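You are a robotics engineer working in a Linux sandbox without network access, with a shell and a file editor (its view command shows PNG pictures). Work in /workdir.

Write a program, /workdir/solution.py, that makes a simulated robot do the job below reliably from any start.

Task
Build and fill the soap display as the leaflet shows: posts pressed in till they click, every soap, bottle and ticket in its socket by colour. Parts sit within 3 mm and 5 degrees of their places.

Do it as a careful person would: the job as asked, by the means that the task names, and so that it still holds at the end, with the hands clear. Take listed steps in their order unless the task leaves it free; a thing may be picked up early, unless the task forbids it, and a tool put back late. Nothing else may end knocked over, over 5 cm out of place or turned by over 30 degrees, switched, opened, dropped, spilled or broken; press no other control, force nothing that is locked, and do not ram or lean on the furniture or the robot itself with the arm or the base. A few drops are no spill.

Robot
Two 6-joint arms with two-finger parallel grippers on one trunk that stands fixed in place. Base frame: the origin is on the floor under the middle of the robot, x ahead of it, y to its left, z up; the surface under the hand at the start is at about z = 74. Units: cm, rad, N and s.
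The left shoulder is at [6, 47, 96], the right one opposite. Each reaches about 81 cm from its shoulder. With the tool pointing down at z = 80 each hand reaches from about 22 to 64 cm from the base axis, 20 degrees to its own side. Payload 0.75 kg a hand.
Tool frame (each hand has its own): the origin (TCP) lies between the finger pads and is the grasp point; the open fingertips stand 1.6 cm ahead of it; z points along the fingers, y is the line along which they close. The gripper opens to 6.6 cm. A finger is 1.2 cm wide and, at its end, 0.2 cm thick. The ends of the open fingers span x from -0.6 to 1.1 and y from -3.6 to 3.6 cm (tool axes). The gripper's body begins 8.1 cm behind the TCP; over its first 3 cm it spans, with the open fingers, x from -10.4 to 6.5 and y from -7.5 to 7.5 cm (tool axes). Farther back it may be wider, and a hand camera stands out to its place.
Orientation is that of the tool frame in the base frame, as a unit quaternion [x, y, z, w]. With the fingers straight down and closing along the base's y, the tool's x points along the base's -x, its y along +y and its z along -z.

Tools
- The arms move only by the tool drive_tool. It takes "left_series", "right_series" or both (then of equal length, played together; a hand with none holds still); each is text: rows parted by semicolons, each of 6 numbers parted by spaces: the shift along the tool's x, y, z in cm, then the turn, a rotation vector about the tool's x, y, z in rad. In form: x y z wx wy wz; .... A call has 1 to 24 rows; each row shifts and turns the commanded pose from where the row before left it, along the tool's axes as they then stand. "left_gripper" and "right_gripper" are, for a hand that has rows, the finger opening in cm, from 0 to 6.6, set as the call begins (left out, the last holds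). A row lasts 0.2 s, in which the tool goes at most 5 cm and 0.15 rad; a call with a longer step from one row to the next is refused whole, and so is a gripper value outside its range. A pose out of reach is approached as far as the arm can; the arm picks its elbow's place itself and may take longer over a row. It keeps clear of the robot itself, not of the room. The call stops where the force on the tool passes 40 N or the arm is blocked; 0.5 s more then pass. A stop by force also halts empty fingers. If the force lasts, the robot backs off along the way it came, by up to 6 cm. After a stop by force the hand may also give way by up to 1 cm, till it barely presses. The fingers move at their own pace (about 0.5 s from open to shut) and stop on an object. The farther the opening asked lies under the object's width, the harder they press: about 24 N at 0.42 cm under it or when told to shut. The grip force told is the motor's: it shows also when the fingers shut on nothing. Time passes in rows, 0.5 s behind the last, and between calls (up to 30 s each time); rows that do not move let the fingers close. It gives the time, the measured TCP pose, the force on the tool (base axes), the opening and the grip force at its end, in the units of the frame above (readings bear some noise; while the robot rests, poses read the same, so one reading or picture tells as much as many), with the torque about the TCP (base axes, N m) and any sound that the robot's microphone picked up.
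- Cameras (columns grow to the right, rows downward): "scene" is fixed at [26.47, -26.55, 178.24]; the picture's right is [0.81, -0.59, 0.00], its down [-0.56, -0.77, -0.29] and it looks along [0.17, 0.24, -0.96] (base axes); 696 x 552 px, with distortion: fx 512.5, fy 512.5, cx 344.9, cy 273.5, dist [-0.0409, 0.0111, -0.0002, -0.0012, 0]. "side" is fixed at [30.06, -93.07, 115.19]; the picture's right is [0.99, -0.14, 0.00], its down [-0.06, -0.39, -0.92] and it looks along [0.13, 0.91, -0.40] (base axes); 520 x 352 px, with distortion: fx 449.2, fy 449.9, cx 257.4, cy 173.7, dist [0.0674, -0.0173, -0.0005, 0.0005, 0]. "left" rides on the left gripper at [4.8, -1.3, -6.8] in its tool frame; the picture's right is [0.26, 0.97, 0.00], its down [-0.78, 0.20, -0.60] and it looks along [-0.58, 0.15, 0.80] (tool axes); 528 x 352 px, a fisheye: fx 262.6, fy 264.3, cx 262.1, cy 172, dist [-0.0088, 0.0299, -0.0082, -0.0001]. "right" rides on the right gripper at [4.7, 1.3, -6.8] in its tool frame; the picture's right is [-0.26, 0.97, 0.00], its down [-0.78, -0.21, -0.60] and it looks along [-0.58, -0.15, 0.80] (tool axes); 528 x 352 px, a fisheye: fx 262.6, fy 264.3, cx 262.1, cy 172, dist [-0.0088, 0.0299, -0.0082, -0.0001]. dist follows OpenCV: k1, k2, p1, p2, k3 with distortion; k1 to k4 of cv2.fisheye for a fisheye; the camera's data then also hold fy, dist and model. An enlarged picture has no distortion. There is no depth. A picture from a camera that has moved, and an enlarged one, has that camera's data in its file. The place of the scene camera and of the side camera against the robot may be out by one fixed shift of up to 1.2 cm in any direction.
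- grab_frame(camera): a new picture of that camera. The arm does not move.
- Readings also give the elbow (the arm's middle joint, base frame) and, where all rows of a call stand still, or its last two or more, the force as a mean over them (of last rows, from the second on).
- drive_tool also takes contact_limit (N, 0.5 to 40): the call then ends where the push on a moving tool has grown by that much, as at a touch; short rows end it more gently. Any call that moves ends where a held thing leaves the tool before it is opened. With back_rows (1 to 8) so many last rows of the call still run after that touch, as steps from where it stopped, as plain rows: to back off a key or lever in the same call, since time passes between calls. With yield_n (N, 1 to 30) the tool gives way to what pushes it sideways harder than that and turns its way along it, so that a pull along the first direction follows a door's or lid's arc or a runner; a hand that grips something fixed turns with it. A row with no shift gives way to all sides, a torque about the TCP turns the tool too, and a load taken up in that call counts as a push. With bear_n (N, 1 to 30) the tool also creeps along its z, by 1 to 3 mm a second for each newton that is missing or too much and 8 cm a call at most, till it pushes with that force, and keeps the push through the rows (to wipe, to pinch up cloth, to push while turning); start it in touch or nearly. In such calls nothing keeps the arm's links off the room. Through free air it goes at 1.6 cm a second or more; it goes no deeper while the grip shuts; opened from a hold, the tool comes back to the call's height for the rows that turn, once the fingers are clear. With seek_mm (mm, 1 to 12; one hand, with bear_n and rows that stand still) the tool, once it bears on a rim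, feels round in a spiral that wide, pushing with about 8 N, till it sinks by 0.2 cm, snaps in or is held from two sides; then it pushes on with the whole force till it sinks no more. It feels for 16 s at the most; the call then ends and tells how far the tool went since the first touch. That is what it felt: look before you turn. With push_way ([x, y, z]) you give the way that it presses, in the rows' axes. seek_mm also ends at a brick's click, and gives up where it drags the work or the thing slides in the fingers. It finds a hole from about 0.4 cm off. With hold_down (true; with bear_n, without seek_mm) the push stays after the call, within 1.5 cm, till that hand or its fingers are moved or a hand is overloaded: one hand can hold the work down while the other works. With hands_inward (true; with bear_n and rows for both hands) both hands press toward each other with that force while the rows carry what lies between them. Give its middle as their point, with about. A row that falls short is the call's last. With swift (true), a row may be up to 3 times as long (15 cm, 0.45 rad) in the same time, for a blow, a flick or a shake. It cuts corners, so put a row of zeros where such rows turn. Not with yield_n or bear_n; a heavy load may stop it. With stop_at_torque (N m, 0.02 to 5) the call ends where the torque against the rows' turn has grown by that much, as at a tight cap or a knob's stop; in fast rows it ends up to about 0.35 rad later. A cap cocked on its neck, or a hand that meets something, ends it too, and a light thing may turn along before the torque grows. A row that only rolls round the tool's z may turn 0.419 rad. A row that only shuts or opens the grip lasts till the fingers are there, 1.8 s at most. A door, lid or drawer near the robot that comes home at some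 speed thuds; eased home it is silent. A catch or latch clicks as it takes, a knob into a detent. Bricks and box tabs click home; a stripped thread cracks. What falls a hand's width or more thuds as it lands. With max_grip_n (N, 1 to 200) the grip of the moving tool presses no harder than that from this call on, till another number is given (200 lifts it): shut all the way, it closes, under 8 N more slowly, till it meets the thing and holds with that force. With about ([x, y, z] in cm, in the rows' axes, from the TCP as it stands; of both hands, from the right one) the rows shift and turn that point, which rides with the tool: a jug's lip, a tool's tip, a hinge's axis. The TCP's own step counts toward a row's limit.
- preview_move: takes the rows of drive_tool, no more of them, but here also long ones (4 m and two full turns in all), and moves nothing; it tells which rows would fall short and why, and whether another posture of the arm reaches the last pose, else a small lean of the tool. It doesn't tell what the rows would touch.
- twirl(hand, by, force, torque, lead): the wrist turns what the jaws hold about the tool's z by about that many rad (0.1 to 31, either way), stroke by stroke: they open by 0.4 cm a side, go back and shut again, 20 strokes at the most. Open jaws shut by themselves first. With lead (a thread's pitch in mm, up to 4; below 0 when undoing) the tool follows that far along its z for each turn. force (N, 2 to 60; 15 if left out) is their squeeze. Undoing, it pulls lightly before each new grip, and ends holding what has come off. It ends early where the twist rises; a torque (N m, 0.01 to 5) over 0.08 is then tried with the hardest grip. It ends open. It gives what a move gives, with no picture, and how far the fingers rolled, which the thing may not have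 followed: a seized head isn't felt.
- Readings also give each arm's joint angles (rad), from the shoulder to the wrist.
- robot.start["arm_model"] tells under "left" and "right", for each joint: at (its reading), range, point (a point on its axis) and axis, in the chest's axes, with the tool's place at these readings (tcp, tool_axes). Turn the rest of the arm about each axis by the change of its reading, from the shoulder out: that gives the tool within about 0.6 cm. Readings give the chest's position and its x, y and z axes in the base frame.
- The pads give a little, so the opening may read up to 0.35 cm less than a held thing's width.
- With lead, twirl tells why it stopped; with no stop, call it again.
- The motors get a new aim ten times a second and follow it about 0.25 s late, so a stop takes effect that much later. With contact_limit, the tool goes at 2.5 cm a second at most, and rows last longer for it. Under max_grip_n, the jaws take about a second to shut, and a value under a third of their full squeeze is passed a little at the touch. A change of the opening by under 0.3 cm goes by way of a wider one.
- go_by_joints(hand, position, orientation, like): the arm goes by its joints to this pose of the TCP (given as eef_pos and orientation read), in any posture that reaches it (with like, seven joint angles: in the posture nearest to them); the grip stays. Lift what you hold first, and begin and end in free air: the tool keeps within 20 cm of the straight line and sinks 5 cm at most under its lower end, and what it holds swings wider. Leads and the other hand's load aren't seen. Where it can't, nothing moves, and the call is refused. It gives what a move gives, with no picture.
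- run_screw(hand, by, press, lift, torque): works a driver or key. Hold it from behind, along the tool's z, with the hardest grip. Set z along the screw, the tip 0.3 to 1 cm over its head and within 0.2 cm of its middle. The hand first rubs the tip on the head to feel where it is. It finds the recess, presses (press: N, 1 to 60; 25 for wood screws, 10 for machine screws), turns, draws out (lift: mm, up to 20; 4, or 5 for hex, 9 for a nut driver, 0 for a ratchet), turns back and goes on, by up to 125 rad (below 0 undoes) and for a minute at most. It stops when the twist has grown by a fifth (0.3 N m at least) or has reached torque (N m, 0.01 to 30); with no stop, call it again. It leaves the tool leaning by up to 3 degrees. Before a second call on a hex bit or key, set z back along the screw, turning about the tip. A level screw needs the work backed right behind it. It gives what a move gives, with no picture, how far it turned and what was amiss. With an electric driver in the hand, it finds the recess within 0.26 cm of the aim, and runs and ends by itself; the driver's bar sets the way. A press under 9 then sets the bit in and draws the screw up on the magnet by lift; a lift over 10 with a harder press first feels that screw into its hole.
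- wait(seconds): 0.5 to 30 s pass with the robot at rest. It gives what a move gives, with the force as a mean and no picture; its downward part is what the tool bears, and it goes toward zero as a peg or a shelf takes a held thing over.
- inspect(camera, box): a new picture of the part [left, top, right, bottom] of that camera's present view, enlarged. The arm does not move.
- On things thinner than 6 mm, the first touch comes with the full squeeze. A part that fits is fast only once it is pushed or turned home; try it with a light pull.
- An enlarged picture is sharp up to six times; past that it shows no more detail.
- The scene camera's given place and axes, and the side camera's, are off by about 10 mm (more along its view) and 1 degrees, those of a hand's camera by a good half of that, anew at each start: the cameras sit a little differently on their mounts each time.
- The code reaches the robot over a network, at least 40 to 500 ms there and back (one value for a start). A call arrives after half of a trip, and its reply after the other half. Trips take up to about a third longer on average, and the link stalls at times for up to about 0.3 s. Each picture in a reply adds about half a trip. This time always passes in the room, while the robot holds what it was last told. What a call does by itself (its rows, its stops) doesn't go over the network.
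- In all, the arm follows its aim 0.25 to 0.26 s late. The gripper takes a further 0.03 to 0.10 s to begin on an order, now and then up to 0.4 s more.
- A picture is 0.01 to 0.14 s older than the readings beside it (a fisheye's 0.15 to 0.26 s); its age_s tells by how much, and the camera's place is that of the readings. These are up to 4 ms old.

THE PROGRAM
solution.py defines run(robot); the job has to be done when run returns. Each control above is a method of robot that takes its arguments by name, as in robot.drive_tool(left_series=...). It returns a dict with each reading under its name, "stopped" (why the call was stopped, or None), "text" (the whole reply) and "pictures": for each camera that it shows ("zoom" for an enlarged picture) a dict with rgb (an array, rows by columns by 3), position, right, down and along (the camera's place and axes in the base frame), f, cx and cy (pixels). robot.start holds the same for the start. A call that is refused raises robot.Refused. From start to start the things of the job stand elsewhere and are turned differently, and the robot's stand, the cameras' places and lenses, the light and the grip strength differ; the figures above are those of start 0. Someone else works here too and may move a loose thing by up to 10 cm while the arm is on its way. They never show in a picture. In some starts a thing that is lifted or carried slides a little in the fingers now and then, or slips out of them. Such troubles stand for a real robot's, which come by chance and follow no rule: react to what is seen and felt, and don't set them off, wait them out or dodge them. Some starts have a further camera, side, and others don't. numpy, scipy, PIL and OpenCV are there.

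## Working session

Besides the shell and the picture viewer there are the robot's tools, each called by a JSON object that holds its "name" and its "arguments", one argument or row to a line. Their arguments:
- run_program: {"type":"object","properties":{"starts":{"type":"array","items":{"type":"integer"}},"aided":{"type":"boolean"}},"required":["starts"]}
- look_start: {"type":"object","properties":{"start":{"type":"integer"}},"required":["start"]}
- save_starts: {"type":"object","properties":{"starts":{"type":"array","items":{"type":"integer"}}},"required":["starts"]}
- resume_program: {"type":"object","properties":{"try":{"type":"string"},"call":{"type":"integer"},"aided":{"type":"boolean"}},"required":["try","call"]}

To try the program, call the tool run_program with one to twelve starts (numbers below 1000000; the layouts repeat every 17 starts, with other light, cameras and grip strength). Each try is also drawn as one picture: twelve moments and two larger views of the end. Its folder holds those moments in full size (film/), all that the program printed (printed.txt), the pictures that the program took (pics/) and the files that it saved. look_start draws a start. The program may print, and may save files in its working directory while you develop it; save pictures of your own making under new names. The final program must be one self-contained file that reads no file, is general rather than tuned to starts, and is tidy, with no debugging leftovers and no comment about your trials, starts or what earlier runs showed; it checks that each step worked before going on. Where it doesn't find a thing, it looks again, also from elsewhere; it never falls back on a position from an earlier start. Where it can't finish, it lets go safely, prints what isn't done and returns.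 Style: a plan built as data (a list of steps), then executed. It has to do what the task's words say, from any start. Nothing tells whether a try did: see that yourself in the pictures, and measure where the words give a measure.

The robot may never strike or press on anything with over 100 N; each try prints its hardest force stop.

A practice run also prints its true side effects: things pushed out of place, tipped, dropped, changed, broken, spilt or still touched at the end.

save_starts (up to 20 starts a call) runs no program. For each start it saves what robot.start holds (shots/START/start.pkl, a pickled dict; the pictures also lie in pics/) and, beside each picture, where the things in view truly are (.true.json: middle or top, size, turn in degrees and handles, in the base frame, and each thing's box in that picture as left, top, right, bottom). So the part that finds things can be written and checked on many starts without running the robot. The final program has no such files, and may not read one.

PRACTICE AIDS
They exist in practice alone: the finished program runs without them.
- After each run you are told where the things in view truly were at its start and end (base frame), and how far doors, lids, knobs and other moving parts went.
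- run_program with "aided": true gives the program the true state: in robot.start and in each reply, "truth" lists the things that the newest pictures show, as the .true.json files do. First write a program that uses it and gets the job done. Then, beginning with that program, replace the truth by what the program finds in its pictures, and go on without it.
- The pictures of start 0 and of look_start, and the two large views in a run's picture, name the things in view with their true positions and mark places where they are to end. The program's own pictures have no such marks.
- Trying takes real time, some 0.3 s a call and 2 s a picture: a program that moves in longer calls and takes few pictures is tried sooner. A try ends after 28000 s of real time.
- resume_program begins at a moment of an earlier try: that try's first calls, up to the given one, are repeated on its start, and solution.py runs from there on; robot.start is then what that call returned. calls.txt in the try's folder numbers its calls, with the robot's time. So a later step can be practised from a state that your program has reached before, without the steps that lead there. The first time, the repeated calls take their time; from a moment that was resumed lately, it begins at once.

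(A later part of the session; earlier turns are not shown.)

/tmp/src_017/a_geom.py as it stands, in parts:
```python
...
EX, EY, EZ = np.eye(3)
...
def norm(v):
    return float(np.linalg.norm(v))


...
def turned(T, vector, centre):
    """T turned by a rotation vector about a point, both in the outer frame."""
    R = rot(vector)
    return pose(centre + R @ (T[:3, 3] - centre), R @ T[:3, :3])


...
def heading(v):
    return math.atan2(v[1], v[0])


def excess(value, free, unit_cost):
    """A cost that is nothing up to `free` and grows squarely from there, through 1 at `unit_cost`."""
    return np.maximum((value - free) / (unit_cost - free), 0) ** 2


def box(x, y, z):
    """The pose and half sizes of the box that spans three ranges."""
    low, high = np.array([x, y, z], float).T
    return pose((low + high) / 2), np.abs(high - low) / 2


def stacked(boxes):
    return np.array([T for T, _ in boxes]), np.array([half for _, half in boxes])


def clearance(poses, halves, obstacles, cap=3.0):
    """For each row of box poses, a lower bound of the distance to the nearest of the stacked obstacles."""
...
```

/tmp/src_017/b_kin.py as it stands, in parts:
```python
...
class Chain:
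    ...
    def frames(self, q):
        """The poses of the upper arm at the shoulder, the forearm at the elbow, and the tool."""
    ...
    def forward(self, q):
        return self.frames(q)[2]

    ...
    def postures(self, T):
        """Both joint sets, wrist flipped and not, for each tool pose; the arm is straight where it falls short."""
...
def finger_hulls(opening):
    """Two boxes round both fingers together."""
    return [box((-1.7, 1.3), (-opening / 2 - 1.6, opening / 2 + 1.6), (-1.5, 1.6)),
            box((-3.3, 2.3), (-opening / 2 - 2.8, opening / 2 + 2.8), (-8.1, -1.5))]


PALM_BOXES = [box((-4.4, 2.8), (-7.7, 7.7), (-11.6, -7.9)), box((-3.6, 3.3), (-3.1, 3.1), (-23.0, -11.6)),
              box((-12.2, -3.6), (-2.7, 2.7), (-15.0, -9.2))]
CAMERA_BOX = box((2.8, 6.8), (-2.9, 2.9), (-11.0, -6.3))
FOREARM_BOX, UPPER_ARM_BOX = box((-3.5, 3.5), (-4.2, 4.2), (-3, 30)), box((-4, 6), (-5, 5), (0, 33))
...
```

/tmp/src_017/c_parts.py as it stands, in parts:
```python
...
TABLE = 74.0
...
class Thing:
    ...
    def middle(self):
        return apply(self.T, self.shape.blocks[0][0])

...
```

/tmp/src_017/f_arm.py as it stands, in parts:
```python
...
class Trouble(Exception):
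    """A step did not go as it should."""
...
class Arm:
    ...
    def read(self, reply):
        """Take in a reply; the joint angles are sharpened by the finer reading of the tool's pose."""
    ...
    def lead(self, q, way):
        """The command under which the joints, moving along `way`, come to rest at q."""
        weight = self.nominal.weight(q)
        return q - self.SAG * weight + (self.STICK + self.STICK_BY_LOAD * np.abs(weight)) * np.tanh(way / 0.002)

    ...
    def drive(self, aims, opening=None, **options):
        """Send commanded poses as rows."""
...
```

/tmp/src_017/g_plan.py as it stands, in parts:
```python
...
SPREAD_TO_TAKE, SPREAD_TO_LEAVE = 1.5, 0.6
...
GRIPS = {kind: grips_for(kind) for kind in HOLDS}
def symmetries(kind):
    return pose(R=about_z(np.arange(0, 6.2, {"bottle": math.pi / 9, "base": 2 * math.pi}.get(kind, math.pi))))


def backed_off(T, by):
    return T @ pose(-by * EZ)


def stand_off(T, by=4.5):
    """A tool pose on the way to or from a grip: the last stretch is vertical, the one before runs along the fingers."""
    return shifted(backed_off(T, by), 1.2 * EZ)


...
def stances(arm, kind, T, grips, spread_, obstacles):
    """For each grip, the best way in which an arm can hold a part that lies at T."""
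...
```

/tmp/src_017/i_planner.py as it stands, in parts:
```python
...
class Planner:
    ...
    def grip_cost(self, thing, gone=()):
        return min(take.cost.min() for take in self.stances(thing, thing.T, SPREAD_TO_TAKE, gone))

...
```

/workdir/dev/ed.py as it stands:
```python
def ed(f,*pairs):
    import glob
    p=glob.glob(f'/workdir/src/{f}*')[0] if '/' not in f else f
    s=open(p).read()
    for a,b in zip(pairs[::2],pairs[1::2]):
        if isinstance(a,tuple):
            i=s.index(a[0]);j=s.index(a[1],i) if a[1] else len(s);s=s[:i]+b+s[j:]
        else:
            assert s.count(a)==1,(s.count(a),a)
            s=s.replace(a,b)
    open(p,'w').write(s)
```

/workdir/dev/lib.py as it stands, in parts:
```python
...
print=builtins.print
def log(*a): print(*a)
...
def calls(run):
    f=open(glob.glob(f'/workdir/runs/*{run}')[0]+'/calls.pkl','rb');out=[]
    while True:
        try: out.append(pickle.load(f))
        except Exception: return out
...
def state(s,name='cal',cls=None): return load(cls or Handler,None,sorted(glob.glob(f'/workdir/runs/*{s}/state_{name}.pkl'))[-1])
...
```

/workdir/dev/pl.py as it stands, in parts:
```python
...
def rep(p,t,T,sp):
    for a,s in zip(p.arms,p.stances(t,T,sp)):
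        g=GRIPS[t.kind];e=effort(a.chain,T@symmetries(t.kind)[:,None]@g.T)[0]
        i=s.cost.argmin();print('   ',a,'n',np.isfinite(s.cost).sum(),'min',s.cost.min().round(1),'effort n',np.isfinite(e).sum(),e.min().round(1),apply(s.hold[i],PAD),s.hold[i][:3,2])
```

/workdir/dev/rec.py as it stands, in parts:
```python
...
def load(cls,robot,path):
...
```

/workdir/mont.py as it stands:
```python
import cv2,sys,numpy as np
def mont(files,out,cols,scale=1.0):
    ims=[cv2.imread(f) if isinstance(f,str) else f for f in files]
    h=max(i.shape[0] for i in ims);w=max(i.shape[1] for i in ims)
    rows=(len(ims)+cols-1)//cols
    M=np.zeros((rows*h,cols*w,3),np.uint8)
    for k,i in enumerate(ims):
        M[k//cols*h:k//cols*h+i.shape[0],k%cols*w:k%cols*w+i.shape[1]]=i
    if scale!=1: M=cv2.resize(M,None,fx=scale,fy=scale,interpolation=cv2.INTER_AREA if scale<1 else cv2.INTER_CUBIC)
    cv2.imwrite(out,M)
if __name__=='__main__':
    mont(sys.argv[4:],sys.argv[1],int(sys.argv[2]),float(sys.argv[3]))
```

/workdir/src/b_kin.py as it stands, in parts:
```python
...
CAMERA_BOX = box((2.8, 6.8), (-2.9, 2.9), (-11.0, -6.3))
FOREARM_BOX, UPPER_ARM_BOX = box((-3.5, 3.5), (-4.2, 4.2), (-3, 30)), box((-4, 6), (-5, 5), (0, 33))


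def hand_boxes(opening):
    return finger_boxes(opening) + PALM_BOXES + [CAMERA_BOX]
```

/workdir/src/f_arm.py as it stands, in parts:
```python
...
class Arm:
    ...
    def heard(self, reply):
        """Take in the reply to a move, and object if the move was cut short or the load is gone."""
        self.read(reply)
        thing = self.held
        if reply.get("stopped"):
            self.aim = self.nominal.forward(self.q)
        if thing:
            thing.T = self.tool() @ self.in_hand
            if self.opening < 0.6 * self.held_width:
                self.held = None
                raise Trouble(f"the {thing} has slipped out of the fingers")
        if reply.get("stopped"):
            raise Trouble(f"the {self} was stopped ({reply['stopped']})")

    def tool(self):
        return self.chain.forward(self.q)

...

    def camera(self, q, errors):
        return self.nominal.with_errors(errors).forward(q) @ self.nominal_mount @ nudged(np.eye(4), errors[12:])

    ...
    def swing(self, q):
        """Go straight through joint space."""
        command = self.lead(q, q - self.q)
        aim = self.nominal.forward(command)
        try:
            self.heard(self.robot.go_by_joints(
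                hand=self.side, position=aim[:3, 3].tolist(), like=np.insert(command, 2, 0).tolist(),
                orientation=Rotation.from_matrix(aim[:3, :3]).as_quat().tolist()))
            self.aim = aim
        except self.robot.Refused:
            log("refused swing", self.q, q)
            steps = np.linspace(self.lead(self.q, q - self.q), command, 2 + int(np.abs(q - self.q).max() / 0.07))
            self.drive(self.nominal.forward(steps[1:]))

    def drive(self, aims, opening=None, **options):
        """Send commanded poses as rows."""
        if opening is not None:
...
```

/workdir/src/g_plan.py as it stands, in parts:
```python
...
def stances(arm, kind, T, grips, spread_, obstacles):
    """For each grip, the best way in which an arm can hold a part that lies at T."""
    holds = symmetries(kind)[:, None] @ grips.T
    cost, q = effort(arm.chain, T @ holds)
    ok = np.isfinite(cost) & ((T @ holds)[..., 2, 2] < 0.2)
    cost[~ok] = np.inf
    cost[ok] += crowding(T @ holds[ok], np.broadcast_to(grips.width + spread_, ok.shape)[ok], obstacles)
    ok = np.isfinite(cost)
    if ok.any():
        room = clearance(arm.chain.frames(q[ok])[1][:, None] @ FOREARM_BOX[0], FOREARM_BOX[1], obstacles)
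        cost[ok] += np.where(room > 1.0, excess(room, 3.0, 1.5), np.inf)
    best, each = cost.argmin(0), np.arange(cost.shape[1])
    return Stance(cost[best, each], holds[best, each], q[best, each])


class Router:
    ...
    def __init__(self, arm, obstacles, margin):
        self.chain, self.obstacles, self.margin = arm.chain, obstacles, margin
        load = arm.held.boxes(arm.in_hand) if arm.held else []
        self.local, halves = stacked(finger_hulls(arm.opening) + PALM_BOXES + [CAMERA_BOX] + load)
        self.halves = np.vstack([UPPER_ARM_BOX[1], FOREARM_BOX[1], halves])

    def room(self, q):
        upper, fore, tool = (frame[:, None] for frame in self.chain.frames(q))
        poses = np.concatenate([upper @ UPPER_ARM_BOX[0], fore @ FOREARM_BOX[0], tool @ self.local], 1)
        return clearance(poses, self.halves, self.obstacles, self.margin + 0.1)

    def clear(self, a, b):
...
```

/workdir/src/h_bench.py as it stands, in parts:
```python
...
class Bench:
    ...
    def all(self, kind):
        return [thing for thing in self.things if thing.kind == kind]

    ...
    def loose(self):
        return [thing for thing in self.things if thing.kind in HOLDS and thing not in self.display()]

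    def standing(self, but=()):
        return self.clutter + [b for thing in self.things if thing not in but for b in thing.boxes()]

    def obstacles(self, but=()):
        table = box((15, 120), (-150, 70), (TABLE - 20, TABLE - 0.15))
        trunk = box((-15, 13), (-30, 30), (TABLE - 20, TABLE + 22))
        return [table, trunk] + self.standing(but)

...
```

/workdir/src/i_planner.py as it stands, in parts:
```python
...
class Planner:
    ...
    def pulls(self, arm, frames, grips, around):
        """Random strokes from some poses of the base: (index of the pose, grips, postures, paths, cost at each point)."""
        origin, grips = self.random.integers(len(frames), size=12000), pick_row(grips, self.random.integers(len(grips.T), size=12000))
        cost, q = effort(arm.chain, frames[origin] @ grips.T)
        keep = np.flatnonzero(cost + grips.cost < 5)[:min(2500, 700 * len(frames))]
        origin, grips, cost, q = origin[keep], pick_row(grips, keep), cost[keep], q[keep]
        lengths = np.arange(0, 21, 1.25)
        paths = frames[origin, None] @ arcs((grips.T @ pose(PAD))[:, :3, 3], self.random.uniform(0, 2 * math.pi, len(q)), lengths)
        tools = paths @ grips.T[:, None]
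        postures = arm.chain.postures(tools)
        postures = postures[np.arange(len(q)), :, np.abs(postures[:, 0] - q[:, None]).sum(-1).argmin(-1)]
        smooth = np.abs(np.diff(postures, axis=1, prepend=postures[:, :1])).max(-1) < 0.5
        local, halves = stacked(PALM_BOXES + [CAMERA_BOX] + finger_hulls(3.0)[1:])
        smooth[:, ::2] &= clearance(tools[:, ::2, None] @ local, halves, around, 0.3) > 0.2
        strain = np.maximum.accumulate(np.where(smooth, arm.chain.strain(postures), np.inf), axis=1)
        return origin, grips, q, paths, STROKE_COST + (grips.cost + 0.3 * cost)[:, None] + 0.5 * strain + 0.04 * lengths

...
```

```bash
cd /workdir && cat dev/lib.py dev/pl.py dev/pt dev/plan_test.py dev/replay017.py; du -sh runs bench; df -h . | tail -1
```

```text
import glob,pickle,sys,os,json
for _f in sorted(glob.glob('/workdir/src/*.py')): exec(compile(open(_f).read(),_f,'exec'))
exec(compile(open('/workdir/dev/rec.py').read(),'rec','exec'))
print=builtins.print
def log(*a): print(*a)
def snap(*a): pass
sys.path.insert(0,'/workdir')
from mont import mont
np.set_printoptions(precision=3,suppress=True,linewidth=200)
def calls(run):
    f=open(glob.glob(f'/workdir/runs/*{run}')[0]+'/calls.pkl','rb');out=[]
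    while True:
        try: out.append(pickle.load(f))
        except Exception: return out
def pic(c,cam=None):
    p=c[2]['pictures'];p=dict(p[cam] if cam else list(p.values())[0])
    p['rgb']=cv2.imdecode(p['rgb'],1);return p
def show(p,level=150):
    i=(p['rgb'] if isinstance(p,dict) else p)[:,:,::-1].astype(float); return np.ascontiguousarray(np.clip(i*level/np.percentile(i,80),0,255).astype(np.uint8))
def chains(st):
    ch=pose(st['chest position'],np.array(st['chest axes']).T)
    return {s:Chain(st['arm_model'][s],ch) for s in('left','right')}
def readT(r,s): return pose(r[s+'_eef_pos'],Rotation.from_quat(r[s+'_orientation']).as_matrix())
def draw(fit,view,scale=1):
    im=cv2.resize(show(view.rgb),None,fx=scale,fy=scale,interpolation=cv2.INTER_CUBIC)
    for c in fit.contours:
        if c.view is view:
            for p,b in zip(view.project(apply(c.thing.T,c.points)),c.belief):
                cv2.circle(im,tuple((((p+.5)*scale-.5)*8).astype(int)),8,(0,255,0) if b>.4 else (0,0,255),-1,cv2.LINE_AA,3)
    return im
def truth_things(tr):
    out=[]
    for t in tr:
        n=t['name'].split();R=about_z(np.radians(t['yaw']));c=np.array(t['centre'])
        foot=c-[0,0,t['size'][2]/2]
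        if n[-1]=='base': out.append(Thing('base','wood',pose(c+[0,0,1.1],R)))
        elif n[-1]=='shelf': out.append(Thing('shelf','wood',pose(foot,R)))
        elif n[-1]=='board': out.append(Thing('header','teal',pose(foot,R)))
        elif n[-1]=='box': out.append(Thing('soap',n[0],pose(foot,R)))
        elif n[-1]=='ticket': out.append(Thing('ticket',n[0],pose(foot,R)))
    return out
def readq(ch,r,h):
    T=readT(r,h);q=np.array(r[h+'_joint angles'])[JOINTS]
    W=np.r_[[1/.006]*3,[1/.0006]*3];J=ch.jacobian(q)*W[:,None]
    return q+np.linalg.solve(J.T@J+np.eye(6)/.0004**2,J.T@(W*gap(ch.forward(q),T)))
def rect(v,O,a,b,ra,rb,s,gam=1):
    A,B=np.meshgrid(np.arange(*ra,1/s),np.arange(*rb,1/s));im=v.sample(v.project(np.array(O,float)+A[...,None]*a+B[...,None]*b),v.rgb)
    im=np.clip((im[...,::-1]/150.)**gam*255,0,255).astype(np.uint8).copy()
    for i in range(int(np.ceil(ra[0])),int(ra[1])+1):
        for j in range(int(np.ceil(rb[0])),int(rb[1])+1):
            if s>8 or i%10==j%10==0: cv2.circle(im,(int((i-ra[0])*s),int((j-rb[0])*s)),2 if i%5==0 and j%5==0 else int(s>15),(0,0,255) if i==0 or j==0 else (0,255,255),-1)
    return im
class Replay:
    """replays recorded calls in order (skipping those of other names)"""
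    class Refused(Exception): pass
    def __init__(s,run):
        s.C=calls(run);s.i=0;s.start=s.dec(s.C[0][2])
    def dec(s,r):
        r=dict(r)
        if r.get('pictures'): r['pictures']={c:dict(p,rgb=cv2.imdecode(p['rgb'],1)) for c,p in r['pictures'].items()}
        return r
    def __getattr__(s,name):
        def call(**k):
            s.i+=1
            while s.C[s.i][0]!=name: s.i+=1
            return s.dec(s.C[s.i][2])
        return call
def state(s,name='cal',cls=None): return load(cls or Handler,None,sorted(glob.glob(f'/workdir/runs/*{s}/state_{name}.pkl'))[-1])
def plan_pic(b,extra=(),bg=True,sc=.45):
    top=b.top;im=show(top.rgb) if bg else np.full(top.rgb.shape,200,np.uint8)
    for boxes,col in [(b.clutter,(0,0,255)),([x for t in b.things for x in t.boxes()],(0,120,0))]+list(extra):
        for T,h in boxes:
            P=apply(T,CORNERS*h);P[:,2]=TABLE
            cv2.polylines(im,[cv2.convexHull(np.int32(top.project(P)))],True,col,2)
    return cv2.resize(im[250:,250:],None,fx=sc,fy=sc,interpolation=cv2.INTER_AREA)
class Pics:
    """a robot that hands out the pictures taken just before call n"""
    def __init__(s,C,n):
        s.P={};i=n
        while C[i][0] in('grab_frame','inspect'): s.P[C[i][1]['camera']]=C[i];i-=1
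    def grab_frame(s,camera,box=None): return {'pictures':{camera:pic(s.P[camera]),'zoom':pic(s.P[camera])}}
    inspect=grab_frame
def at_state(run,n,C=None):
    w=load(Job,None,glob.glob(f'/workdir/runs/*{run}')[0]+f'/state_{n}.pkl');r=Pics(C or calls(run),n)
    for o in (*w.arms,w.bench.scene): o.robot=r
    V={}
    for a in w.arms:
        if a.side in r.P: V[a.side]=a.view();V[a.side].hidden_by+=w.other(a).boxes()
    if 'scene' in r.P: V['scene']=w.bench.scene.picture();V['scene'].hidden_by=w.arms[0].boxes()+w.arms[1].boxes()
    return w,V
def states(run): return sorted(int(f.split('_')[-1][:-4]) for f in glob.glob(f'/workdir/runs/*{run}/state_[0-9]*.pkl'))
exec(open('/workdir/dev/lib.py').read())
import time
def setup(s,x,y,h,n):
    w=state('014_start%d'%s);b=w.bench;p=w.planner
    b.base.T=pose((x,y,b.base.T[2,3]),about_z(np.radians(h)))
    for st in PLAN[:n]: b.seated[p.parts_for(st)[0]]=pose(st.seat)
    b.follow_base();return w,b,p
def rep(p,t,T,sp):
    for a,s in zip(p.arms,p.stances(t,T,sp)):
        g=GRIPS[t.kind];e=effort(a.chain,T@symmetries(t.kind)[:,None]@g.T)[0]
        i=s.cost.argmin();print('   ',a,'n',np.isfinite(s.cost).sum(),'min',s.cost.min().round(1),'effort n',np.isfinite(e).sum(),e.min().round(1),apply(s.hold[i],PAD),s.hold[i][:3,2])
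#!/bin/bash
cd /workdir; export OMP_NUM_THREADS=1 OPENBLAS_NUM_THREADS=1
python3 dev/plan_test.py 170 171 172 173 174 179 "$@" > /tmp/o1 2>&1 & python3 dev/plan_test.py 177 181 182 183 185 186 "$@" > /tmp/o2 2>&1; wait; cat /tmp/o1 /tmp/o2
exec(open('/workdir/dev/lib.py').read())
import time
V='-v' in sys.argv
def log(*a):
    if V: print(*[round(float(x),1) if isinstance(x,float) else x for x in a])
def P(T): return '(%.0f,%.0f,%.0f)'%(T[0,3],T[1,3],np.degrees(heading(T[:3,0])))
rng=np.random.default_rng(1)
for s in [a for a in sys.argv[1:] if a[0]!='-']:
    w=state(s);b=w.bench;p=Planner(w.arms,b);out=[s,P(b.base.T)]
    for t in b.all('support'):
        if t.T[1,2]>0: t.T=turned(t.T,math.pi*EZ,t.middle())
    for kinds in STAGES:
        steps=[x for x in PLAN if x.kind in kinds];out.append('\n  ');t=time.time()
        for _ in range(12):
            A=p.arrangement(steps)
            if not A: break
            for k in A:
                if isinstance(k,Transfer): out.append('aside-%s%s'%(k.thing.kind[:2],P(k.goal)));k.thing.T=k.goal
                else:
                    out.append(k.arm.side[0]+'>'+P(k.path[-1]));b.base.T=k.path[-1]
                    if '-r' in sys.argv: b.base.T=nudged(b.base.T,rng.normal(size=6)*[.4,.4,0,0,0,.04])
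                    b.follow_base()
                    if '-r' in sys.argv: break
            if '-r' not in sys.argv: break
        out.append('[%.0fs]'%(time.time()-t))
        for st in steps:
            for _ in range(3):
                y=p.next_move(st);y.thing.T=y.goal
                if y.step or not y.arm: break
                out.append('R'+y.arm.side[0]+('' if y.thing.kind==st.kind else str(y.thing)))
            out.append('%s:%s%.0f'%(st.kind[:2],y.arm.side[0],y.cost))
            b.seated[y.thing]=pose(st.seat);b.follow_base()
    print(*out,flush=True)
import glob,pickle,sys,os,json
for _f in sorted(glob.glob('/tmp/src_017/*.py')): exec(compile(open(_f).read(),_f,'exec'))
exec(compile(open('/workdir/dev/rec.py').read(),'rec','exec'))
run=sys.argv[1]
class End(BaseException): pass
class RP:
    class Refused(Exception): pass
    def __init__(s):
        s.f=open(f'/workdir/runs/{run}/calls.pkl','rb');s.n=-1;s.t=0;s.truth=None;s.seen=[];s.peek();s.start=s.next()
    def peek(s):
        try: s.nx=pickle.load(s.f)
        except Exception: s.nx=None
    def next(s,dec=True):
        name,k,r=s.nx;s.peek();s.n+=1;r=dict(r)
        if r.get('pictures') and dec:
            r['pictures']={c:dict(p,png=p['rgb'],n=s.n,cam=k.get('camera'),rgb=cv2.imdecode(p['rgb'],1)) for c,p in r['pictures'].items()}
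            s.seen=s.seen+list(r.get('truth') or [])
        elif name not in('grab_frame','inspect'): s.seen=[]
        return r
    def __getattr__(s,name):
        def call(**k):
            if s.nx is None: raise End()
            if s.nx[0]!=name:
                if name=='go_by_joints': raise s.Refused()
                builtins.print(run,'DIVERGED',s.n,name,s.nx[0]);raise End()
            return s.next()
        return call
REC=RP()
def log(*a):pass
def snap(*a):pass
def save(*a):pass
n,d=_U(open(f'/workdir/runs/{run}/state_cal.pkl','rb')).load();w=Job.__new__(Job);w.__dict__.update(d)
while REC.n<n: REC.next(False)
_vi=View.__init__
def vi(s,p,grey=None):
    _vi(s,p,grey);s.pic={k:v for k,v in p.items() if k!='rgb'}
View.__init__=vi
out=open(f'/workdir/bench/{run}.pkl','wb')
def wrap_(cls,name):
    fn=getattr(cls,name)
    def f(self,views,thing,cov,*a):
        b=w.bench
        if isinstance(views[0],Overview): return fn(self,views,thing,cov,*a)
        caller=sys._getframe(1).f_code.co_name
        rec=dict(run=run,n=REC.n,fn=name,caller=caller,views=[(v.pic,v.T,v.grey,v.hidden_by) for v in views],things=[(t.kind,t.paint,t.T) for t in b.things],
            seated={b.things.index(t):T for t,T in b.seated.items()},thing=b.things.index(thing),cov=cov,step=tuple(a[0]) if a else None,truth=REC.seen,
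            arms=[(x.tool(),x.held is thing,x.in_hand,x.opening,x.q) for x in w.arms],grasp=GR.get('g'))
        r=fn(self,views,thing,cov,*a)
        rec['result']=tuple(r) if name=='measure' else (thing.T,None,r)
        if caller!='find': pickle.dump(rec,out);out.flush()
        return r
    setattr(cls,name,f)
wrap_(Watcher,'measure');wrap_(Bench,'locate')
GR={}
_rf=Handler.reach_for
def rf(self,arm,thing,hold,q,width):
    _rf(self,arm,thing,hold,q,width);GR['g']=(REC.n,arm.tool(),thing.T,hold,width,arm.opening)
Handler.reach_for=rf
try: w.build()
except End: pass
builtins.print(run,'end',REC.n,'%.0f s'%(time.time()-_t0))
13G	runs
1.3G	bench
/dev/vda        252G   15G   67G  19% /
```

```bash
cd /workdir && python3 dev/vrun.py 'dict()' all 20 old check 2>&1 | cut -c1-200
```

```text
bottle check           n= 11 med [0.03 0.03 0.08 0.   0.  ] p90 [0.07 0.09 0.1  0.01 0.  ] bad 0 share [0.71 0.8 ]
bottle gauge           n= 38 med [0.07 0.08 0.11 0.01 0.  ] p90 [0.49 0.46 3.35 0.06 0.  ] bad 16 share [0.31 0.64]
header check           n= 30 med [0.05 0.06 0.08 0.01 0.  ] p90 [0.14 0.12 0.13 0.03 0.01] bad 2 share [0.59 0.85]
header gauge           n=127 med [0.12 0.11 0.09 0.01 0.01] p90 [0.29 0.53 0.2  0.04 0.04] bad 55 share [0.66 0.75]
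post check             21 share [0.77 0.85]
post gauge             124 share [0.74 0.85]
shelf check            n= 11 med [0.06 0.05 0.04 0.   0.  ] p90 [0.1  0.11 0.06 0.   0.01] bad 0 share [0.96 0.97]
shelf gauge            n= 26 med [0.04 0.05 0.07 0.   0.01] p90 [0.1  0.1  0.11 0.01 0.01] bad 0 share [0.92 0.95]
soap check             n= 58 med [0.04 0.04 0.03 0.   0.  ] p90 [0.08 0.08 0.07 0.01 0.01] bad 0 share [0.87 0.93]
soap gauge             n=116 med [0.03 0.04 0.06 0.01 0.01] p90 [0.09 0.1  0.14 0.01 0.01] bad 1 share [0.82 0.89]
support check          n= 47 med [0.03 0.05 0.05 0.01 0.01] p90 [0.07 0.12 0.09 0.02 0.02] bad 0 share [0.72 0.83]
support gauge          n= 58 med [0.03 0.05 0.05 0.01 0.01] p90 [0.08 0.1  0.1  0.02 0.02] bad 3 share [0.83 0.91]
ticket check           n= 88 med [0.04 0.04 0.03 0.01 0.  ] p90 [0.08 0.09 0.05 0.01 0.01] bad 2 share [0.56 0.83]
ticket gauge           n=297 med [0.19 0.08 0.15 0.01 0.01] p90 [0.57 0.21 0.54 0.04 0.01] bad 165 share [0.39 0.76]

dict() 351 s
bottle check           n= 11 med [0.03 0.03 0.08 0.   0.  ] p90 [0.08 0.1  0.11 0.01 0.  ] bad 0 share [0.81 0.87]
bottle gauge           n= 38 med [0.11 0.08 0.08 0.01 0.  ] p90 [0.17 0.23 0.15 0.01 0.  ] bad 7 share [0.63 0.76]
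header check           n= 30 med [0.04 0.04 0.08 0.01 0.  ] p90 [0.08 0.1  0.13 0.01 0.01] bad 0 share [0.84 0.92]
header gauge           n=127 med [0.08 0.06 0.07 0.01 0.01] p90 [0.18 0.18 0.12 0.02 0.02] bad 16 share [0.78 0.89]
post check             21 share [0.78 0.86]
post gauge             124 share [0.78 0.85]
shelf check            n= 11 med [0.04 0.03 0.02 0.   0.  ] p90 [0.06 0.09 0.03 0.   0.01] bad 0 share [0.97 0.97]
shelf gauge            n= 26 med [0.03 0.04 0.04 0.   0.  ] p90 [0.08 0.1  0.1  0.01 0.01] bad 0 share [0.92 0.95]
soap check             n= 58 med [0.03 0.03 0.03 0.   0.  ] p90 [0.07 0.07 0.06 0.01 0.01] bad 0 share [0.91 0.92]
soap gauge             n=116 med [0.04 0.04 0.05 0.01 0.01] p90 [0.08 0.09 0.14 0.01 0.01] bad 2 share [0.83 0.89]
support check          n= 47 med [0.04 0.04 0.06 0.01 0.01] p90 [0.07 0.09 0.09 0.01 0.02] bad 1 share [0.72 0.88]
support gauge          n= 58 med [0.03 0.05 0.04 0.01 0.01] p90 [0.07 0.1  0.11 0.02 0.02] bad 0 share [0.84 0.91]
ticket check           n= 88 med [0.04 0.04 0.02 0.01 0.01] p90 [0.07 0.08 0.04 0.01 0.01] bad 0 share [0.84 0.91]
ticket gauge           n=297 med [0.04 0.04 0.06 0.01 0.  ] p90 [0.1  0.11 0.13 0.02 0.01] bad 7 share [0.74 0.88]
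```

```bash
cd /workdir && dev/sm 017 90; dev/st 017
```

```text
## 017_start170 real 2481
  1255 DONE; undone: []
## 017_start171 real 4071
  496 white post does not go home.,722
  1105 orange bottle does not go home.,1290
  1760 green ticket has shifted too far in the fingers.
  1868 The white bottle is nowhere to be seen.,2210
  2214 DONE; undone: [('white', 'bottle')]
## 017_start172 real 2793
  1161 purple ticket does not go home.
  1231 DONE; undone: []
## 017_start173 real 3935
  100   !! go_by_joints stopped (right hand): the held thing left the tool; the commanded po
  102 wood support has slipped out of the fingers.
  162   !! drive_tool stopped in row 1 (right hand): the held thing left the tool; the comma
  164 wood support has slipped out of the fingers.
  226 fingers do not get round the wood support.
  765 teal header does not go home.,1035
  1239 white bottle is no longer where it was.
  1458   !! drive_tool stopped in row 6 (left hand): the held thing left the tool; the comma
  1460 yellow soap has slipped out of the fingers.
  1886 DONE; undone: []
## 017_start174 real 2233
  881 green ticket has shifted too far in the fingers.
  1030 DONE; undone: []
## 017_start175 real 2355
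  579 there is no way to bring the green soap to its seat.,596,611,627,644,654
  1030 DONE; undone: [('green', 'soap')]
## 017_start176 real 3288
  372 teal header does not seem to sit right.
  601   !! drive_tool stopped in row 14 (left hand): the held thing left the tool; the comma
  603 orange bottle does not go home.
  732 The orange bottle is nowhere to be seen.
  1372 green ticket does not go home.
  1449 The orange bottle is nowhere to be seen.,1645
  1649 DONE; undone: [('orange', 'bottle')]
## 017_start178 real 3734
  165 wood support is no longer where it was.
  298 white post does not seem to sit right.
  611 teal header does not go home.
  803 orange bottle is no longer where it was.,838
  1432 green ticket does not go home.
  1577 The green ticket is nowhere to be seen.,1803
  1806 DONE; undone: [('green', 'ticket')]
## 017_start179 real 4297
  239 white post has slipped out of the fingers.
  597 white post does not go home.,906,1226
  1266 white post is no longer where it was.
  1585 white post does not go home.
  1628 white post has slipped out of the fingers.
  1843   !! drive_tool stopped in row 6 (left hand): the held thing left the tool; the comma
  1845 yellow soap has slipped out of the fingers.
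  2306 blue ticket does not go home.
  2520 DONE; undone: [('white', 'post'), ('teal', 'header')]
## 017_start180 real 3023
  929 blue ticket does not go home.,1191
  1221 there is no way to bring the blue ticket to its seat.,1245,1263,1278
  1341 DONE; undone: [('blue', 'ticket')]
## 017_start184 real 5718
  102 fingers do not get round the wood support.
  341 base is not where the hand left it.
  532 The wood support is nowhere to be seen.,665
  733 The wood shelf is nowhere to be seen.
  738 wood base is no longer where it was.
  879 The wood support is nowhere to be seen.,1002
  1060 The wood shelf is nowhere to be seen.
  1090 wood base is no longer where it was.
  1241 The wood support is nowhere to be seen.
  1320 there is no way to bring the wood support to its seat.,1422
  1464 wood base is no longer where it was.,1505
  1540 there is no way to bring the wood support to its seat.,1577,1610,1646,1683,1718,1755
  2540 The wood support is nowhere to be seen.
  2549 DONE; undone: [('wood', 'support'), ('wood', 'support'), ('wood', 'shelf'), ('orange'
## 017_start186 real 3328
  187   !! go_by_joints stopped (right hand): the held thing left the tool; the commanded po
  189 wood shelf has slipped out of the fingers.
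  376   !! drive_tool stopped in row 3 (right hand): the force on the tool passed its limit 
  376 right arm was stopped (stopped in row 3 (right hand): the force on the tool passed its
  812 fingers do not get round the yellow soap.,861,909,955,1003,1050
  1447 DONE; undone: [('yellow', 'soap')]
170 > su2 ~su1 su2 sh1 ~po1 ~po1 > > > po3 po2 he3 bo1 bo3 bo1 bo1 so1 so1 so1 so1 so1 ti1 ti4@772 ti7@835 ti7@927 ti9@1021 he2
171 > su2 su1 sh5@167 > > po1 po17@297 po17@523 po1 he6@778 bo21@887 bo1 bo1 bo1 ~bo9@1224 ~bo1 bo4@1339 ~so1 so1 so1 ~so2 so1 so1 ~so1 so1 ti1 ti1 ti5@1682 ti2 ti9@1907 ~ti1 ti2
172 > ~su1 su1 ~su1 su1 sh1 > ~po1 > ~po1 po2 po1 he3 bo1 bo1 bo1 bo1 so2 so1 so1 so1 so1 ti1 ti1 ti4@797 ti4@860 ti21@915 ti1
173 > su0 su1 su0 su1 su2 sh1 ~so1 ~po1 > > po1 po2 he17@534 he17@796 he5@1076 bo1 bo1 bo0 bo1 bo1 so3 so3 so1 so1 so1 so1 ti1 ti4@1674 ti1 ti2 ti2
174 ~su1 su7@94 su1 sh1 > > ~po1 po1 po1 he2 bo1 bo1 bo1 bo1 so1 so1 so1 ~so1 so1 so1 ti2 ti1 ti10@785 ti1 ti1 ti1
175 > su1 su1 sh1 ~po1 > > po2 po1 he4@307 bo1 bo2 bo1 bo1 so1 so1 so1 so1 ti2 ti1 ti7@790 ti7@880 ti1
176 > su1 su2 sh1 > > > > po1 po1 he3 bo16@398 bo1 bo1 bo1 so1 so1 so1 so1 so1 ti2 ti1 ti19@1138 ti1 ti1 ti1
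178 ~po1 > > su1 su0 su1 sh1 > po1 po1 he17@344 he2 bo1 bo1 bo1 bo0 bo0 bo1 so1 so2 ~so1 so1 so1 so1 ti1 ti1 ti21@1166 ti2 ti1
179 ~su1 su1 ~su1 su1 sh1 > ~po0 > > > po17@320 po17@629 po17@934 po0 po17@1301 po0 po1 bo1 bo1 bo1 bo1 so1 so0 so1 so2 so1 so1 ti1 ti1 ti1 ti17@2089 ti1 ti1
180 ~po1 > su1 su1 sh1 > po1 po1 he1 bo1 bo1 bo1 bo1 so1 so1 so1 so2 so1 ti2 ti1 ti1 ti20@698 ti18@957 ti1
184 > su0 su1 ~su1 su1 sh3 ~po1 > > > > > > > > po2 po1 he4@1901 so1 so1 so1 so2 ~so1 so1 ti1 ti1 ti1 ti3 ~ti1 ti1
186 su1 ~su1 su3 sh0 sh1 ~po1 > ~so1 > > > > po1 po2 he8@500 bo1 bo1 bo1 bo1 so1 so0 so0 so0 so0 so0 so0 so1 so1 so1 ti1 ti2 ti6@1244 ti1 ti2
```

```bash
cd /workdir
cat > /tmp/x.py <<'E'
exec(open('/workdir/dev/ed.py').read())
ed('b_','''FOREARM_BOX, UPPER_ARM_BOX = box((-3.5, 3.5), (-4.2, 4.2), (-3, 30)), box((-4, 6), (-5, 5), (0, 33))
''','''FOREARM_BOX, UPPER_ARM_BOX = box((-3.5, 3.5), (-4.2, 4.2), (-3, 30)), box((-4, 6), (-5, 5), (0, 33))
BEAM_BOX = box((-15, 17), (-60, 60), (60, 83))
PEDESTAL_BOXES = [box((-15, 15), (39 * side, 55 * side), (60, 98)) for side in (-1, 1)]
''')
ed('f_','''        thing = self.held
        if reply.get("stopped"):
            self.aim = self.nominal.forward(self.q)
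''','''        thing, short = self.held, any("out of reach" in key for key in reply)
        if reply.get("stopped") or short:
            self.aim = self.nominal.forward(self.q if reply.get("stopped") else self.lead(self.q, 0))
''','''            raise Trouble(f"the {self} was stopped ({reply['stopped']})")
''','''            raise Trouble(f"the {self} was stopped ({reply['stopped']})")
        if short:
            raise Trouble(f"the {self} fell short")
''','''    def camera(self, q, errors):''','''    def off_body(self, q):
        """Whether the robot, which goes by its readings, lets the hand come so near to its body."""
        local, halves = stacked(finger_hulls(5.0) + PALM_BOXES + [CAMERA_BOX])
        return clearance(self.nominal.forward(q)[..., None, :, :] @ local, halves, stacked([BEAM_BOX, *PEDESTAL_BOXES]), 1.7) > 1.6

    def camera(self, q, errors):''',
'''        except self.robot.Refused:
            log("refused swing", self.q, q)
''','''        except self.robot.Refused as why:
            log("refused swing", self.q, q, why)
''','''            self.drive(self.nominal.forward(steps[1:]))
''','''            self.drive(self.nominal.forward(steps[1:]))
        if np.abs(self.q - q).max() > 0.3:
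            raise Trouble(f"the {self} did not get to its posture")
''')
ed('h_','''        table = box((15, 120), (-150, 70), (TABLE - 20, TABLE - 0.15))
        trunk = box((-15, 13), (-30, 30), (TABLE - 20, TABLE + 22))
        return [table, trunk] + self.standing(but)''','''        return [box((15, 120), (-150, 70), (TABLE - 20, TABLE - 0.15)), BEAM_BOX] + self.standing(but)''')
E
python3 /tmp/x.py; grep -h "refused swing" runs/017*/log.txt | wc -l; grep -c "refused swing" runs/017*/log.txt | tr '\n' ' '
cat > /tmp/t.py <<'E'
exec(open('/workdir/dev/lib.py').read())
for s in ('184','186','173'):
    f=open(f'/workdir/runs/017_start{s}/calls.pkl','rb');n=0;k0=0
    while True:
        try: name,k,r=pickle.load(f)
        except Exception: break
        ks=[x for x in r if 'reach' in x]
        if ks and k0<2: print(s,n,ks,str(r[ks[0]])[:200]);k0+=1
        n+=1
E
python3 /tmp/t.py
```

```text
114
runs/017_start170/log.txt:11 runs/017_start171/log.txt:10 runs/017_start172/log.txt:10 runs/017_start173/log.txt:20 runs/017_start174/log.txt:9 runs/017_start175/log.txt:11 runs/017_start176/log.txt:12 runs/017_start178/log.txt:8 runs/017_start179/log.txt:2 runs/017_start180/log.txt:5 runs/017_start184/log.txt:5 runs/017_start186/log.txt:11 184 335 ['right hand out of reach, approached as far as the arm can'] row 5 (row 5: the arm would meet the robot's body; short by 0.8 cm and 0.035 rad)
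184 336 ['right hand out of reach, approached as far as the arm can'] row 1 (row 1: the arm would meet the robot's body; short by 3.6 cm and 0.035 rad)
186 372 ['right hand out of reach, approached as far as the arm can'] row 4 (row 4: the arm would meet the robot's body; short by 0.7 cm and 0.035 rad)
186 373 ['right hand out of reach, approached as far as the arm can'] row 1 (row 1: the arm would meet the robot's body; short by 4.7 cm and 0.035 rad)
173 440 ['right hand out of reach, approached as far as the arm can'] row 8 (row 8: the arm would meet the robot's body; short by 0.3 cm and 0.017 rad)
173 441 ['right hand out of reach, approached as far as the arm can'] row 1 (row 1: the arm would meet the robot's body; short by 1.4 cm and 0.0 rad)
```

```bash
cd /workdir && cat > /tmp/x.py <<'E'
exec(open('/workdir/dev/ed.py').read())
ed('f_',('    def off_body(self, q):','    def camera(self, q, errors):'),'''    def body_room(self, q, cap=1.0):
        """How much nearer to its body the robot, which goes by its readings, would let the hand come."""
        local, halves = stacked(finger_hulls(5.0) + PALM_BOXES + [CAMERA_BOX])
        return clearance(self.nominal.forward(q)[..., None, :, :] @ local, halves, stacked([BEAM_BOX, *PEDESTAL_BOXES]), cap + 1) - 1

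''')
ed('g_','''        room = clearance(arm.chain.frames(q[ok])[1][:, None] @ FOREARM_BOX[0], FOREARM_BOX[1], obstacles)
        cost[ok] += np.where(room > 1.0, excess(room, 3.0, 1.5), np.inf)
''','''        room = clearance(arm.chain.frames(q[ok])[1][:, None] @ FOREARM_BOX[0], FOREARM_BOX[1], obstacles)
        body = np.minimum(arm.body_room(q[ok]), arm.body_room(arm.chain.postures(stand_off(T @ holds[ok]))).min(-1))
        cost[ok] += np.where((room > 1.0) & (body > 0.6), excess(room, 3.0, 1.5), np.inf)
''','''        self.chain, self.obstacles, self.margin = arm.chain, obstacles, margin
''','''        self.arm, self.chain, self.obstacles, self.margin = arm, arm.chain, obstacles, margin
''','''        return clearance(poses, self.halves, self.obstacles, self.margin + 0.1)
''','''        cap = self.margin + 0.1
        return np.minimum(clearance(poses, self.halves, self.obstacles, cap), self.arm.body_room(q, cap))
''')
ed('i_','''        smooth[:, ::2] &= clearance(tools[:, ::2, None] @ local, halves, around, 0.3) > 0.2
''','''        smooth[:, ::2] &= clearance(tools[:, ::2, None] @ local, halves, around, 0.3) > 0.2
        smooth[:, ::2] &= arm.body_room(postures[:, ::2], 4.1) > 4.0
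''')
E
python3 /tmp/x.py
cat > /tmp/t.py <<'E'
exec(open('/workdir/dev/pl.py').read())
print(sorted(glob.glob('/workdir/runs/017_start175/state_tr*')))
w=state('017_start175','trouble579',Job);b=w.bench;p=w.planner
print(b.base.T[:2,3],np.degrees(heading(b.base.T[:3,0])))
for t in b.loose(): print(t,t.middle().round(1))
g=[t for t in b.loose() if t.kind=='soap' and t.paint=='green'][0]
rep(p,g,g.T,SPREAD_TO_TAKE)
w0=state('017_start175','cal',Job)
print([ (t,t.middle().round(1)) for t in w0.bench.things if t.kind in('soap','base')])
E
python3 /tmp/t.py; dev/lr 017_start175 560 660 160 | grep -v "stock: seated" | head -40
```

```text
['/workdir/runs/017_start175/state_trouble579.pkl', '/workdir/runs/017_start175/state_trouble596.pkl', '/workdir/runs/017_start175/state_trouble611.pkl', '/workdir/runs/017_start175/state_trouble627.pkl', '/workdir/runs/017_start175/state_trouble644.pkl', '/workdir/runs/017_start175/state_trouble654.pkl']
[42.354 -3.335] -163.18003147718267
green soap [66.9  2.5 77.3]
blue soap [68.6  9.1 77.3]
purple soap [46.7 27.2 77.3]
pink ticket [38.1 16.6 76.1]
yellow ticket [49.5 16.7 76.1]
green ticket [42.  16.7 76.1]
blue ticket [34.3 16.6 76.1]
purple ticket [45.7 16.6 76.1]
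    left arm n 0 min inf effort n 0 inf [ 0.   -0.45  4.4 ] [ 0.    -0.94   0.342]
    right arm n 0 min inf effort n 0 inf [ 0.   -0.45  4.4 ] [ 0.    -0.94   0.342]
[(wood base, array([51.1, -4.3, 75.1])), (pink soap, array([52.6, 25.4, 77.3])), (yellow soap, array([31.5, 27.8, 77.3])), (green soap, array([66.9,  2.5, 77.3])), (blue soap, array([68.6,  9.1, 77.3])), (purple soap, array([46.7, 27.2, 77.3]))]
560 shut [-.04 .08 -.12] 3.91 4.0
566 measure [[.94 31] [.94 33]] base [68 54] [-.015 -.116 -.001] sd [.06 .09 .02]
566 gauge .868 pad [-.08 -.48 5.53] turn [. .01 .01] off [-.22 -.12 2.48 . .01 -.01] 3.91
567 hover [-.08 -.01 -.17 0 . 0] [-1. 2. 2]
571 sink .01 -.08 1.18 7| .02 -.09 1.18 8| -.06 .06 .27 1| -.01 -.08 .08 10| 
574 measure [[.97 32] [.97 31]] base [64 51] [0 .015 .001] sd [.07 .15 .05]
574 gauge .889 pad [-.09 -.5 5.62] turn [-.01 . 0] off [-.04 .11 . . -.01 -.01] 3.91
579 measure [[.78 29] [.97 28] [.98 80]] base [97 52 95] [-.025 .047 -.002] sd [.06 .06 .04]
579 verify yellow soap [-.07 .02 .1 . . -.01] .941
579 saved real 1428 TRUTH yellow soap box [0 -.1 ] tilt 0
579 rehearsed [43.164 -.974] -174.044 ['r'] 32.141 116.02
579 rehearsed [42.354 -3.335] -163.18 [] 32.733 112.927
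579 rehearsed [46.09 -3.656] -165.623 ['r'] 33.546 112.992
579 rehearsed [42.697 1.616] 172.784 ['l'] 34.769 115.472
579 rehearsed [49.714 -4.779] -164.141 ['r'] 36.805 114.464
579 rehearsed [48.079 -.858] -175.724 ['l'] 37.054 116.861
579 rehearsed [43.949 -10.542] -127.659 ['r'] 37.924 115.714
579 rehearsed [38.889 1.842] -179.12 ['l'] 38.648 113.396
579 rehearsed [47.723 -6.517] -152.2 ['r'] 38.751 113.179
579 rehearsed [47.334 -8.797] -129.341 ['r'] 39.399 113.252
579 rehearsed [44.345 -7.882] -139.273 ['r'] 39.519 114.395
579 rehearsed [45.798 -4.564] -119.542 ['r' 'r'] 39.648 116.065
579 rehearsed [48.506 -.911] -159.177 ['r' 'r'] 40.424 116.769
579 rehearsed [39.506 -.9] -170.018 ['r'] 40.896 113.087
579 PRINT Taking stock as there is no way to bring the green soap to its seat.
579 saved trouble579 real 1435 TRUTH yellow soap box [0 -.1 ] tilt 0
589 stock: lost yellow ticket .547
590 look left arm 500 hidden .033 dist 27.152 [.7 -.4 -.5]
593 look right arm 336 hidden .067 dist 51.295 [-.3 .6 -.7]
596 find yellow ticket [.88 .81 .88 .82] [49.6 16.7 76.1] [0 . 1]
596 saved real 1471 TRUTH yellow soap box [0 -.1 ] tilt 0
596 rehearsed [44.035 -1.583] -172.922 ['r'] 32.403 116.345
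596 rehearsed [42.379 -3.452] -163.029 [] 32.902 112.957
596 rehearsed [40.895 1.303] 179.856 ['l'] 33.46 113.716
596 rehearsed [47.339 -2.821] -164.126 ['l'] 33.721 113.965
596 rehearsed [44.384 1.092] 174.017 ['l'] 36.324 116.755
596 rehearsed [49.62 -5.405] -160.69 ['r'] 37.343 114.705
596 rehearsed [42.3 -10.846] -129.668 ['r'] 37.946 115.395
596 rehearsed [45.525 -5.489] -156.377 ['r'] 37.96 113.615
596 rehearsed [48.262 1.304] -170.244 ['r' 'r'] 38.627 116.35
```

```bash
cd /workdir && cat > /tmp/t.py <<'E'
exec(open('/workdir/dev/pl.py').read())
w=state('017_start175','trouble579',Job);b=w.bench;p=w.planner
c=w.arms[0].chain;print(c.upper,c.fore,c.hand,c.crook,c.limits.tolist())
g=[t for t in b.loose() if t.kind=='soap' and t.paint=='green'][0]
print(np.degrees(heading(g.T[:3,0])))
for d in (-30,-20,-10,-5,0,5,10,20,30):
    T=turned(g.T,np.radians(d)*EZ,g.middle())
    print(d,[s.cost.min().round(1) for s in p.stances(g,T,1.5)],[np.linalg.norm(backed_off(T@symmetries('soap')[:,None]@GRIPS['soap'].T,a.chain.hand)[...,:3,3]-a.chain.root[:3,3],axis=-1).min().round(1) for a in w.arms])
for f in sorted(glob.glob('/workdir/runs/01[47]_*/state_cal.pkl'),key=lambda f:f.split('start')[1]):
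    w=load(Job,None,f);b=w.bench;p=w.planner;o=[]
    for t in b.loose():
        if t.kind!='base':
            d=min(np.linalg.norm(backed_off(t.T@symmetries(t.kind)[:,None]@GRIPS[t.kind].T,a.chain.hand)[...,:3,3]-a.chain.root[:3,3],axis=-1).min() for a in w.arms)
            c=p.grip_cost(t)
            if c>5: o.append((t.kind,*t.middle()[:2].round().astype(int).tolist(),round(float(d),1),round(float(c),1)))
    print(f[14:26],b.all('rack')[0].middle()[:2].round(1),o)
E
python3 /tmp/t.py
```

```text
30.58280235688025 30.001703284980334 19.974831663871413 0.19581810644992184 [[-3.05433, 3.05433], [-1.81514, 1.22173], [0.03491, 3.10669], [-3.05433, 3.05433], [-1.8326, 2.19911], [-3.05433, 3.05433]]
-132.36402497833754
-30 [np.float64(inf), np.float64(inf)] [np.float64(60.6), np.float64(60.3)]
-20 [np.float64(inf), np.float64(inf)] [np.float64(58.2), np.float64(58.9)]
-10 [np.float64(inf), np.float64(inf)] [np.float64(56.4), np.float64(58.2)]
-5 [np.float64(inf), np.float64(inf)] [np.float64(55.8), np.float64(58.1)]
0 [np.float64(inf), np.float64(inf)] [np.float64(55.4), np.float64(58.3)]
5 [np.float64(inf), np.float64(inf)] [np.float64(55.2), np.float64(58.7)]
10 [np.float64(inf), np.float64(inf)] [np.float64(55.2), np.float64(59.3)]
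20 [np.float64(inf), np.float64(inf)] [np.float64(55.9), np.float64(61.0)]
30 [np.float64(inf), np.float64(inf)] [np.float64(57.4), np.float64(63.3)]
014_start170 [38.4 10.9] []
017_start170 [38.5 10.8] []
014_start171 [44.3 11.6] [('soap', 65, 24, 49.1, inf), ('soap', 65, 8, 54.7, inf)]
017_start171 [44.3 11.7] [('soap', 65, 24, 49.1, inf), ('soap', 65, 9, 54.7, inf)]
017_start172 [40.9 21.5] []
014_start172 [40.9 21.5] []
014_start173 [40.7 15.6] []
017_start173 [40.7 15.7] []
017_start174 [38.7 19.3] []
014_start174 [38.6 19.4] []
017_start175 [41.9 16.2] [('soap', 67, 3, 55.4, inf)]
017_start176 [40.6 17.9] []
014_start177 [39.  26.5] []
017_start178 [40.2 18.6] []
017_start179 [40.1 22.6] []
014_start179 [40.1 22.7] []
017_start180 [42.3 17.4] []
014_start181 [42.9 18.6] []
014_start182 [41.4 22.5] []
014_start183 [44.5 22.3] []
017_start184 [40.8 17.6] []
014_start185 [46.1 11.9] [('soap', 69, 23, 50.2, inf)]
014_start186 [35.4 16.2] []
017_start186 [35.4 16. ] []
```

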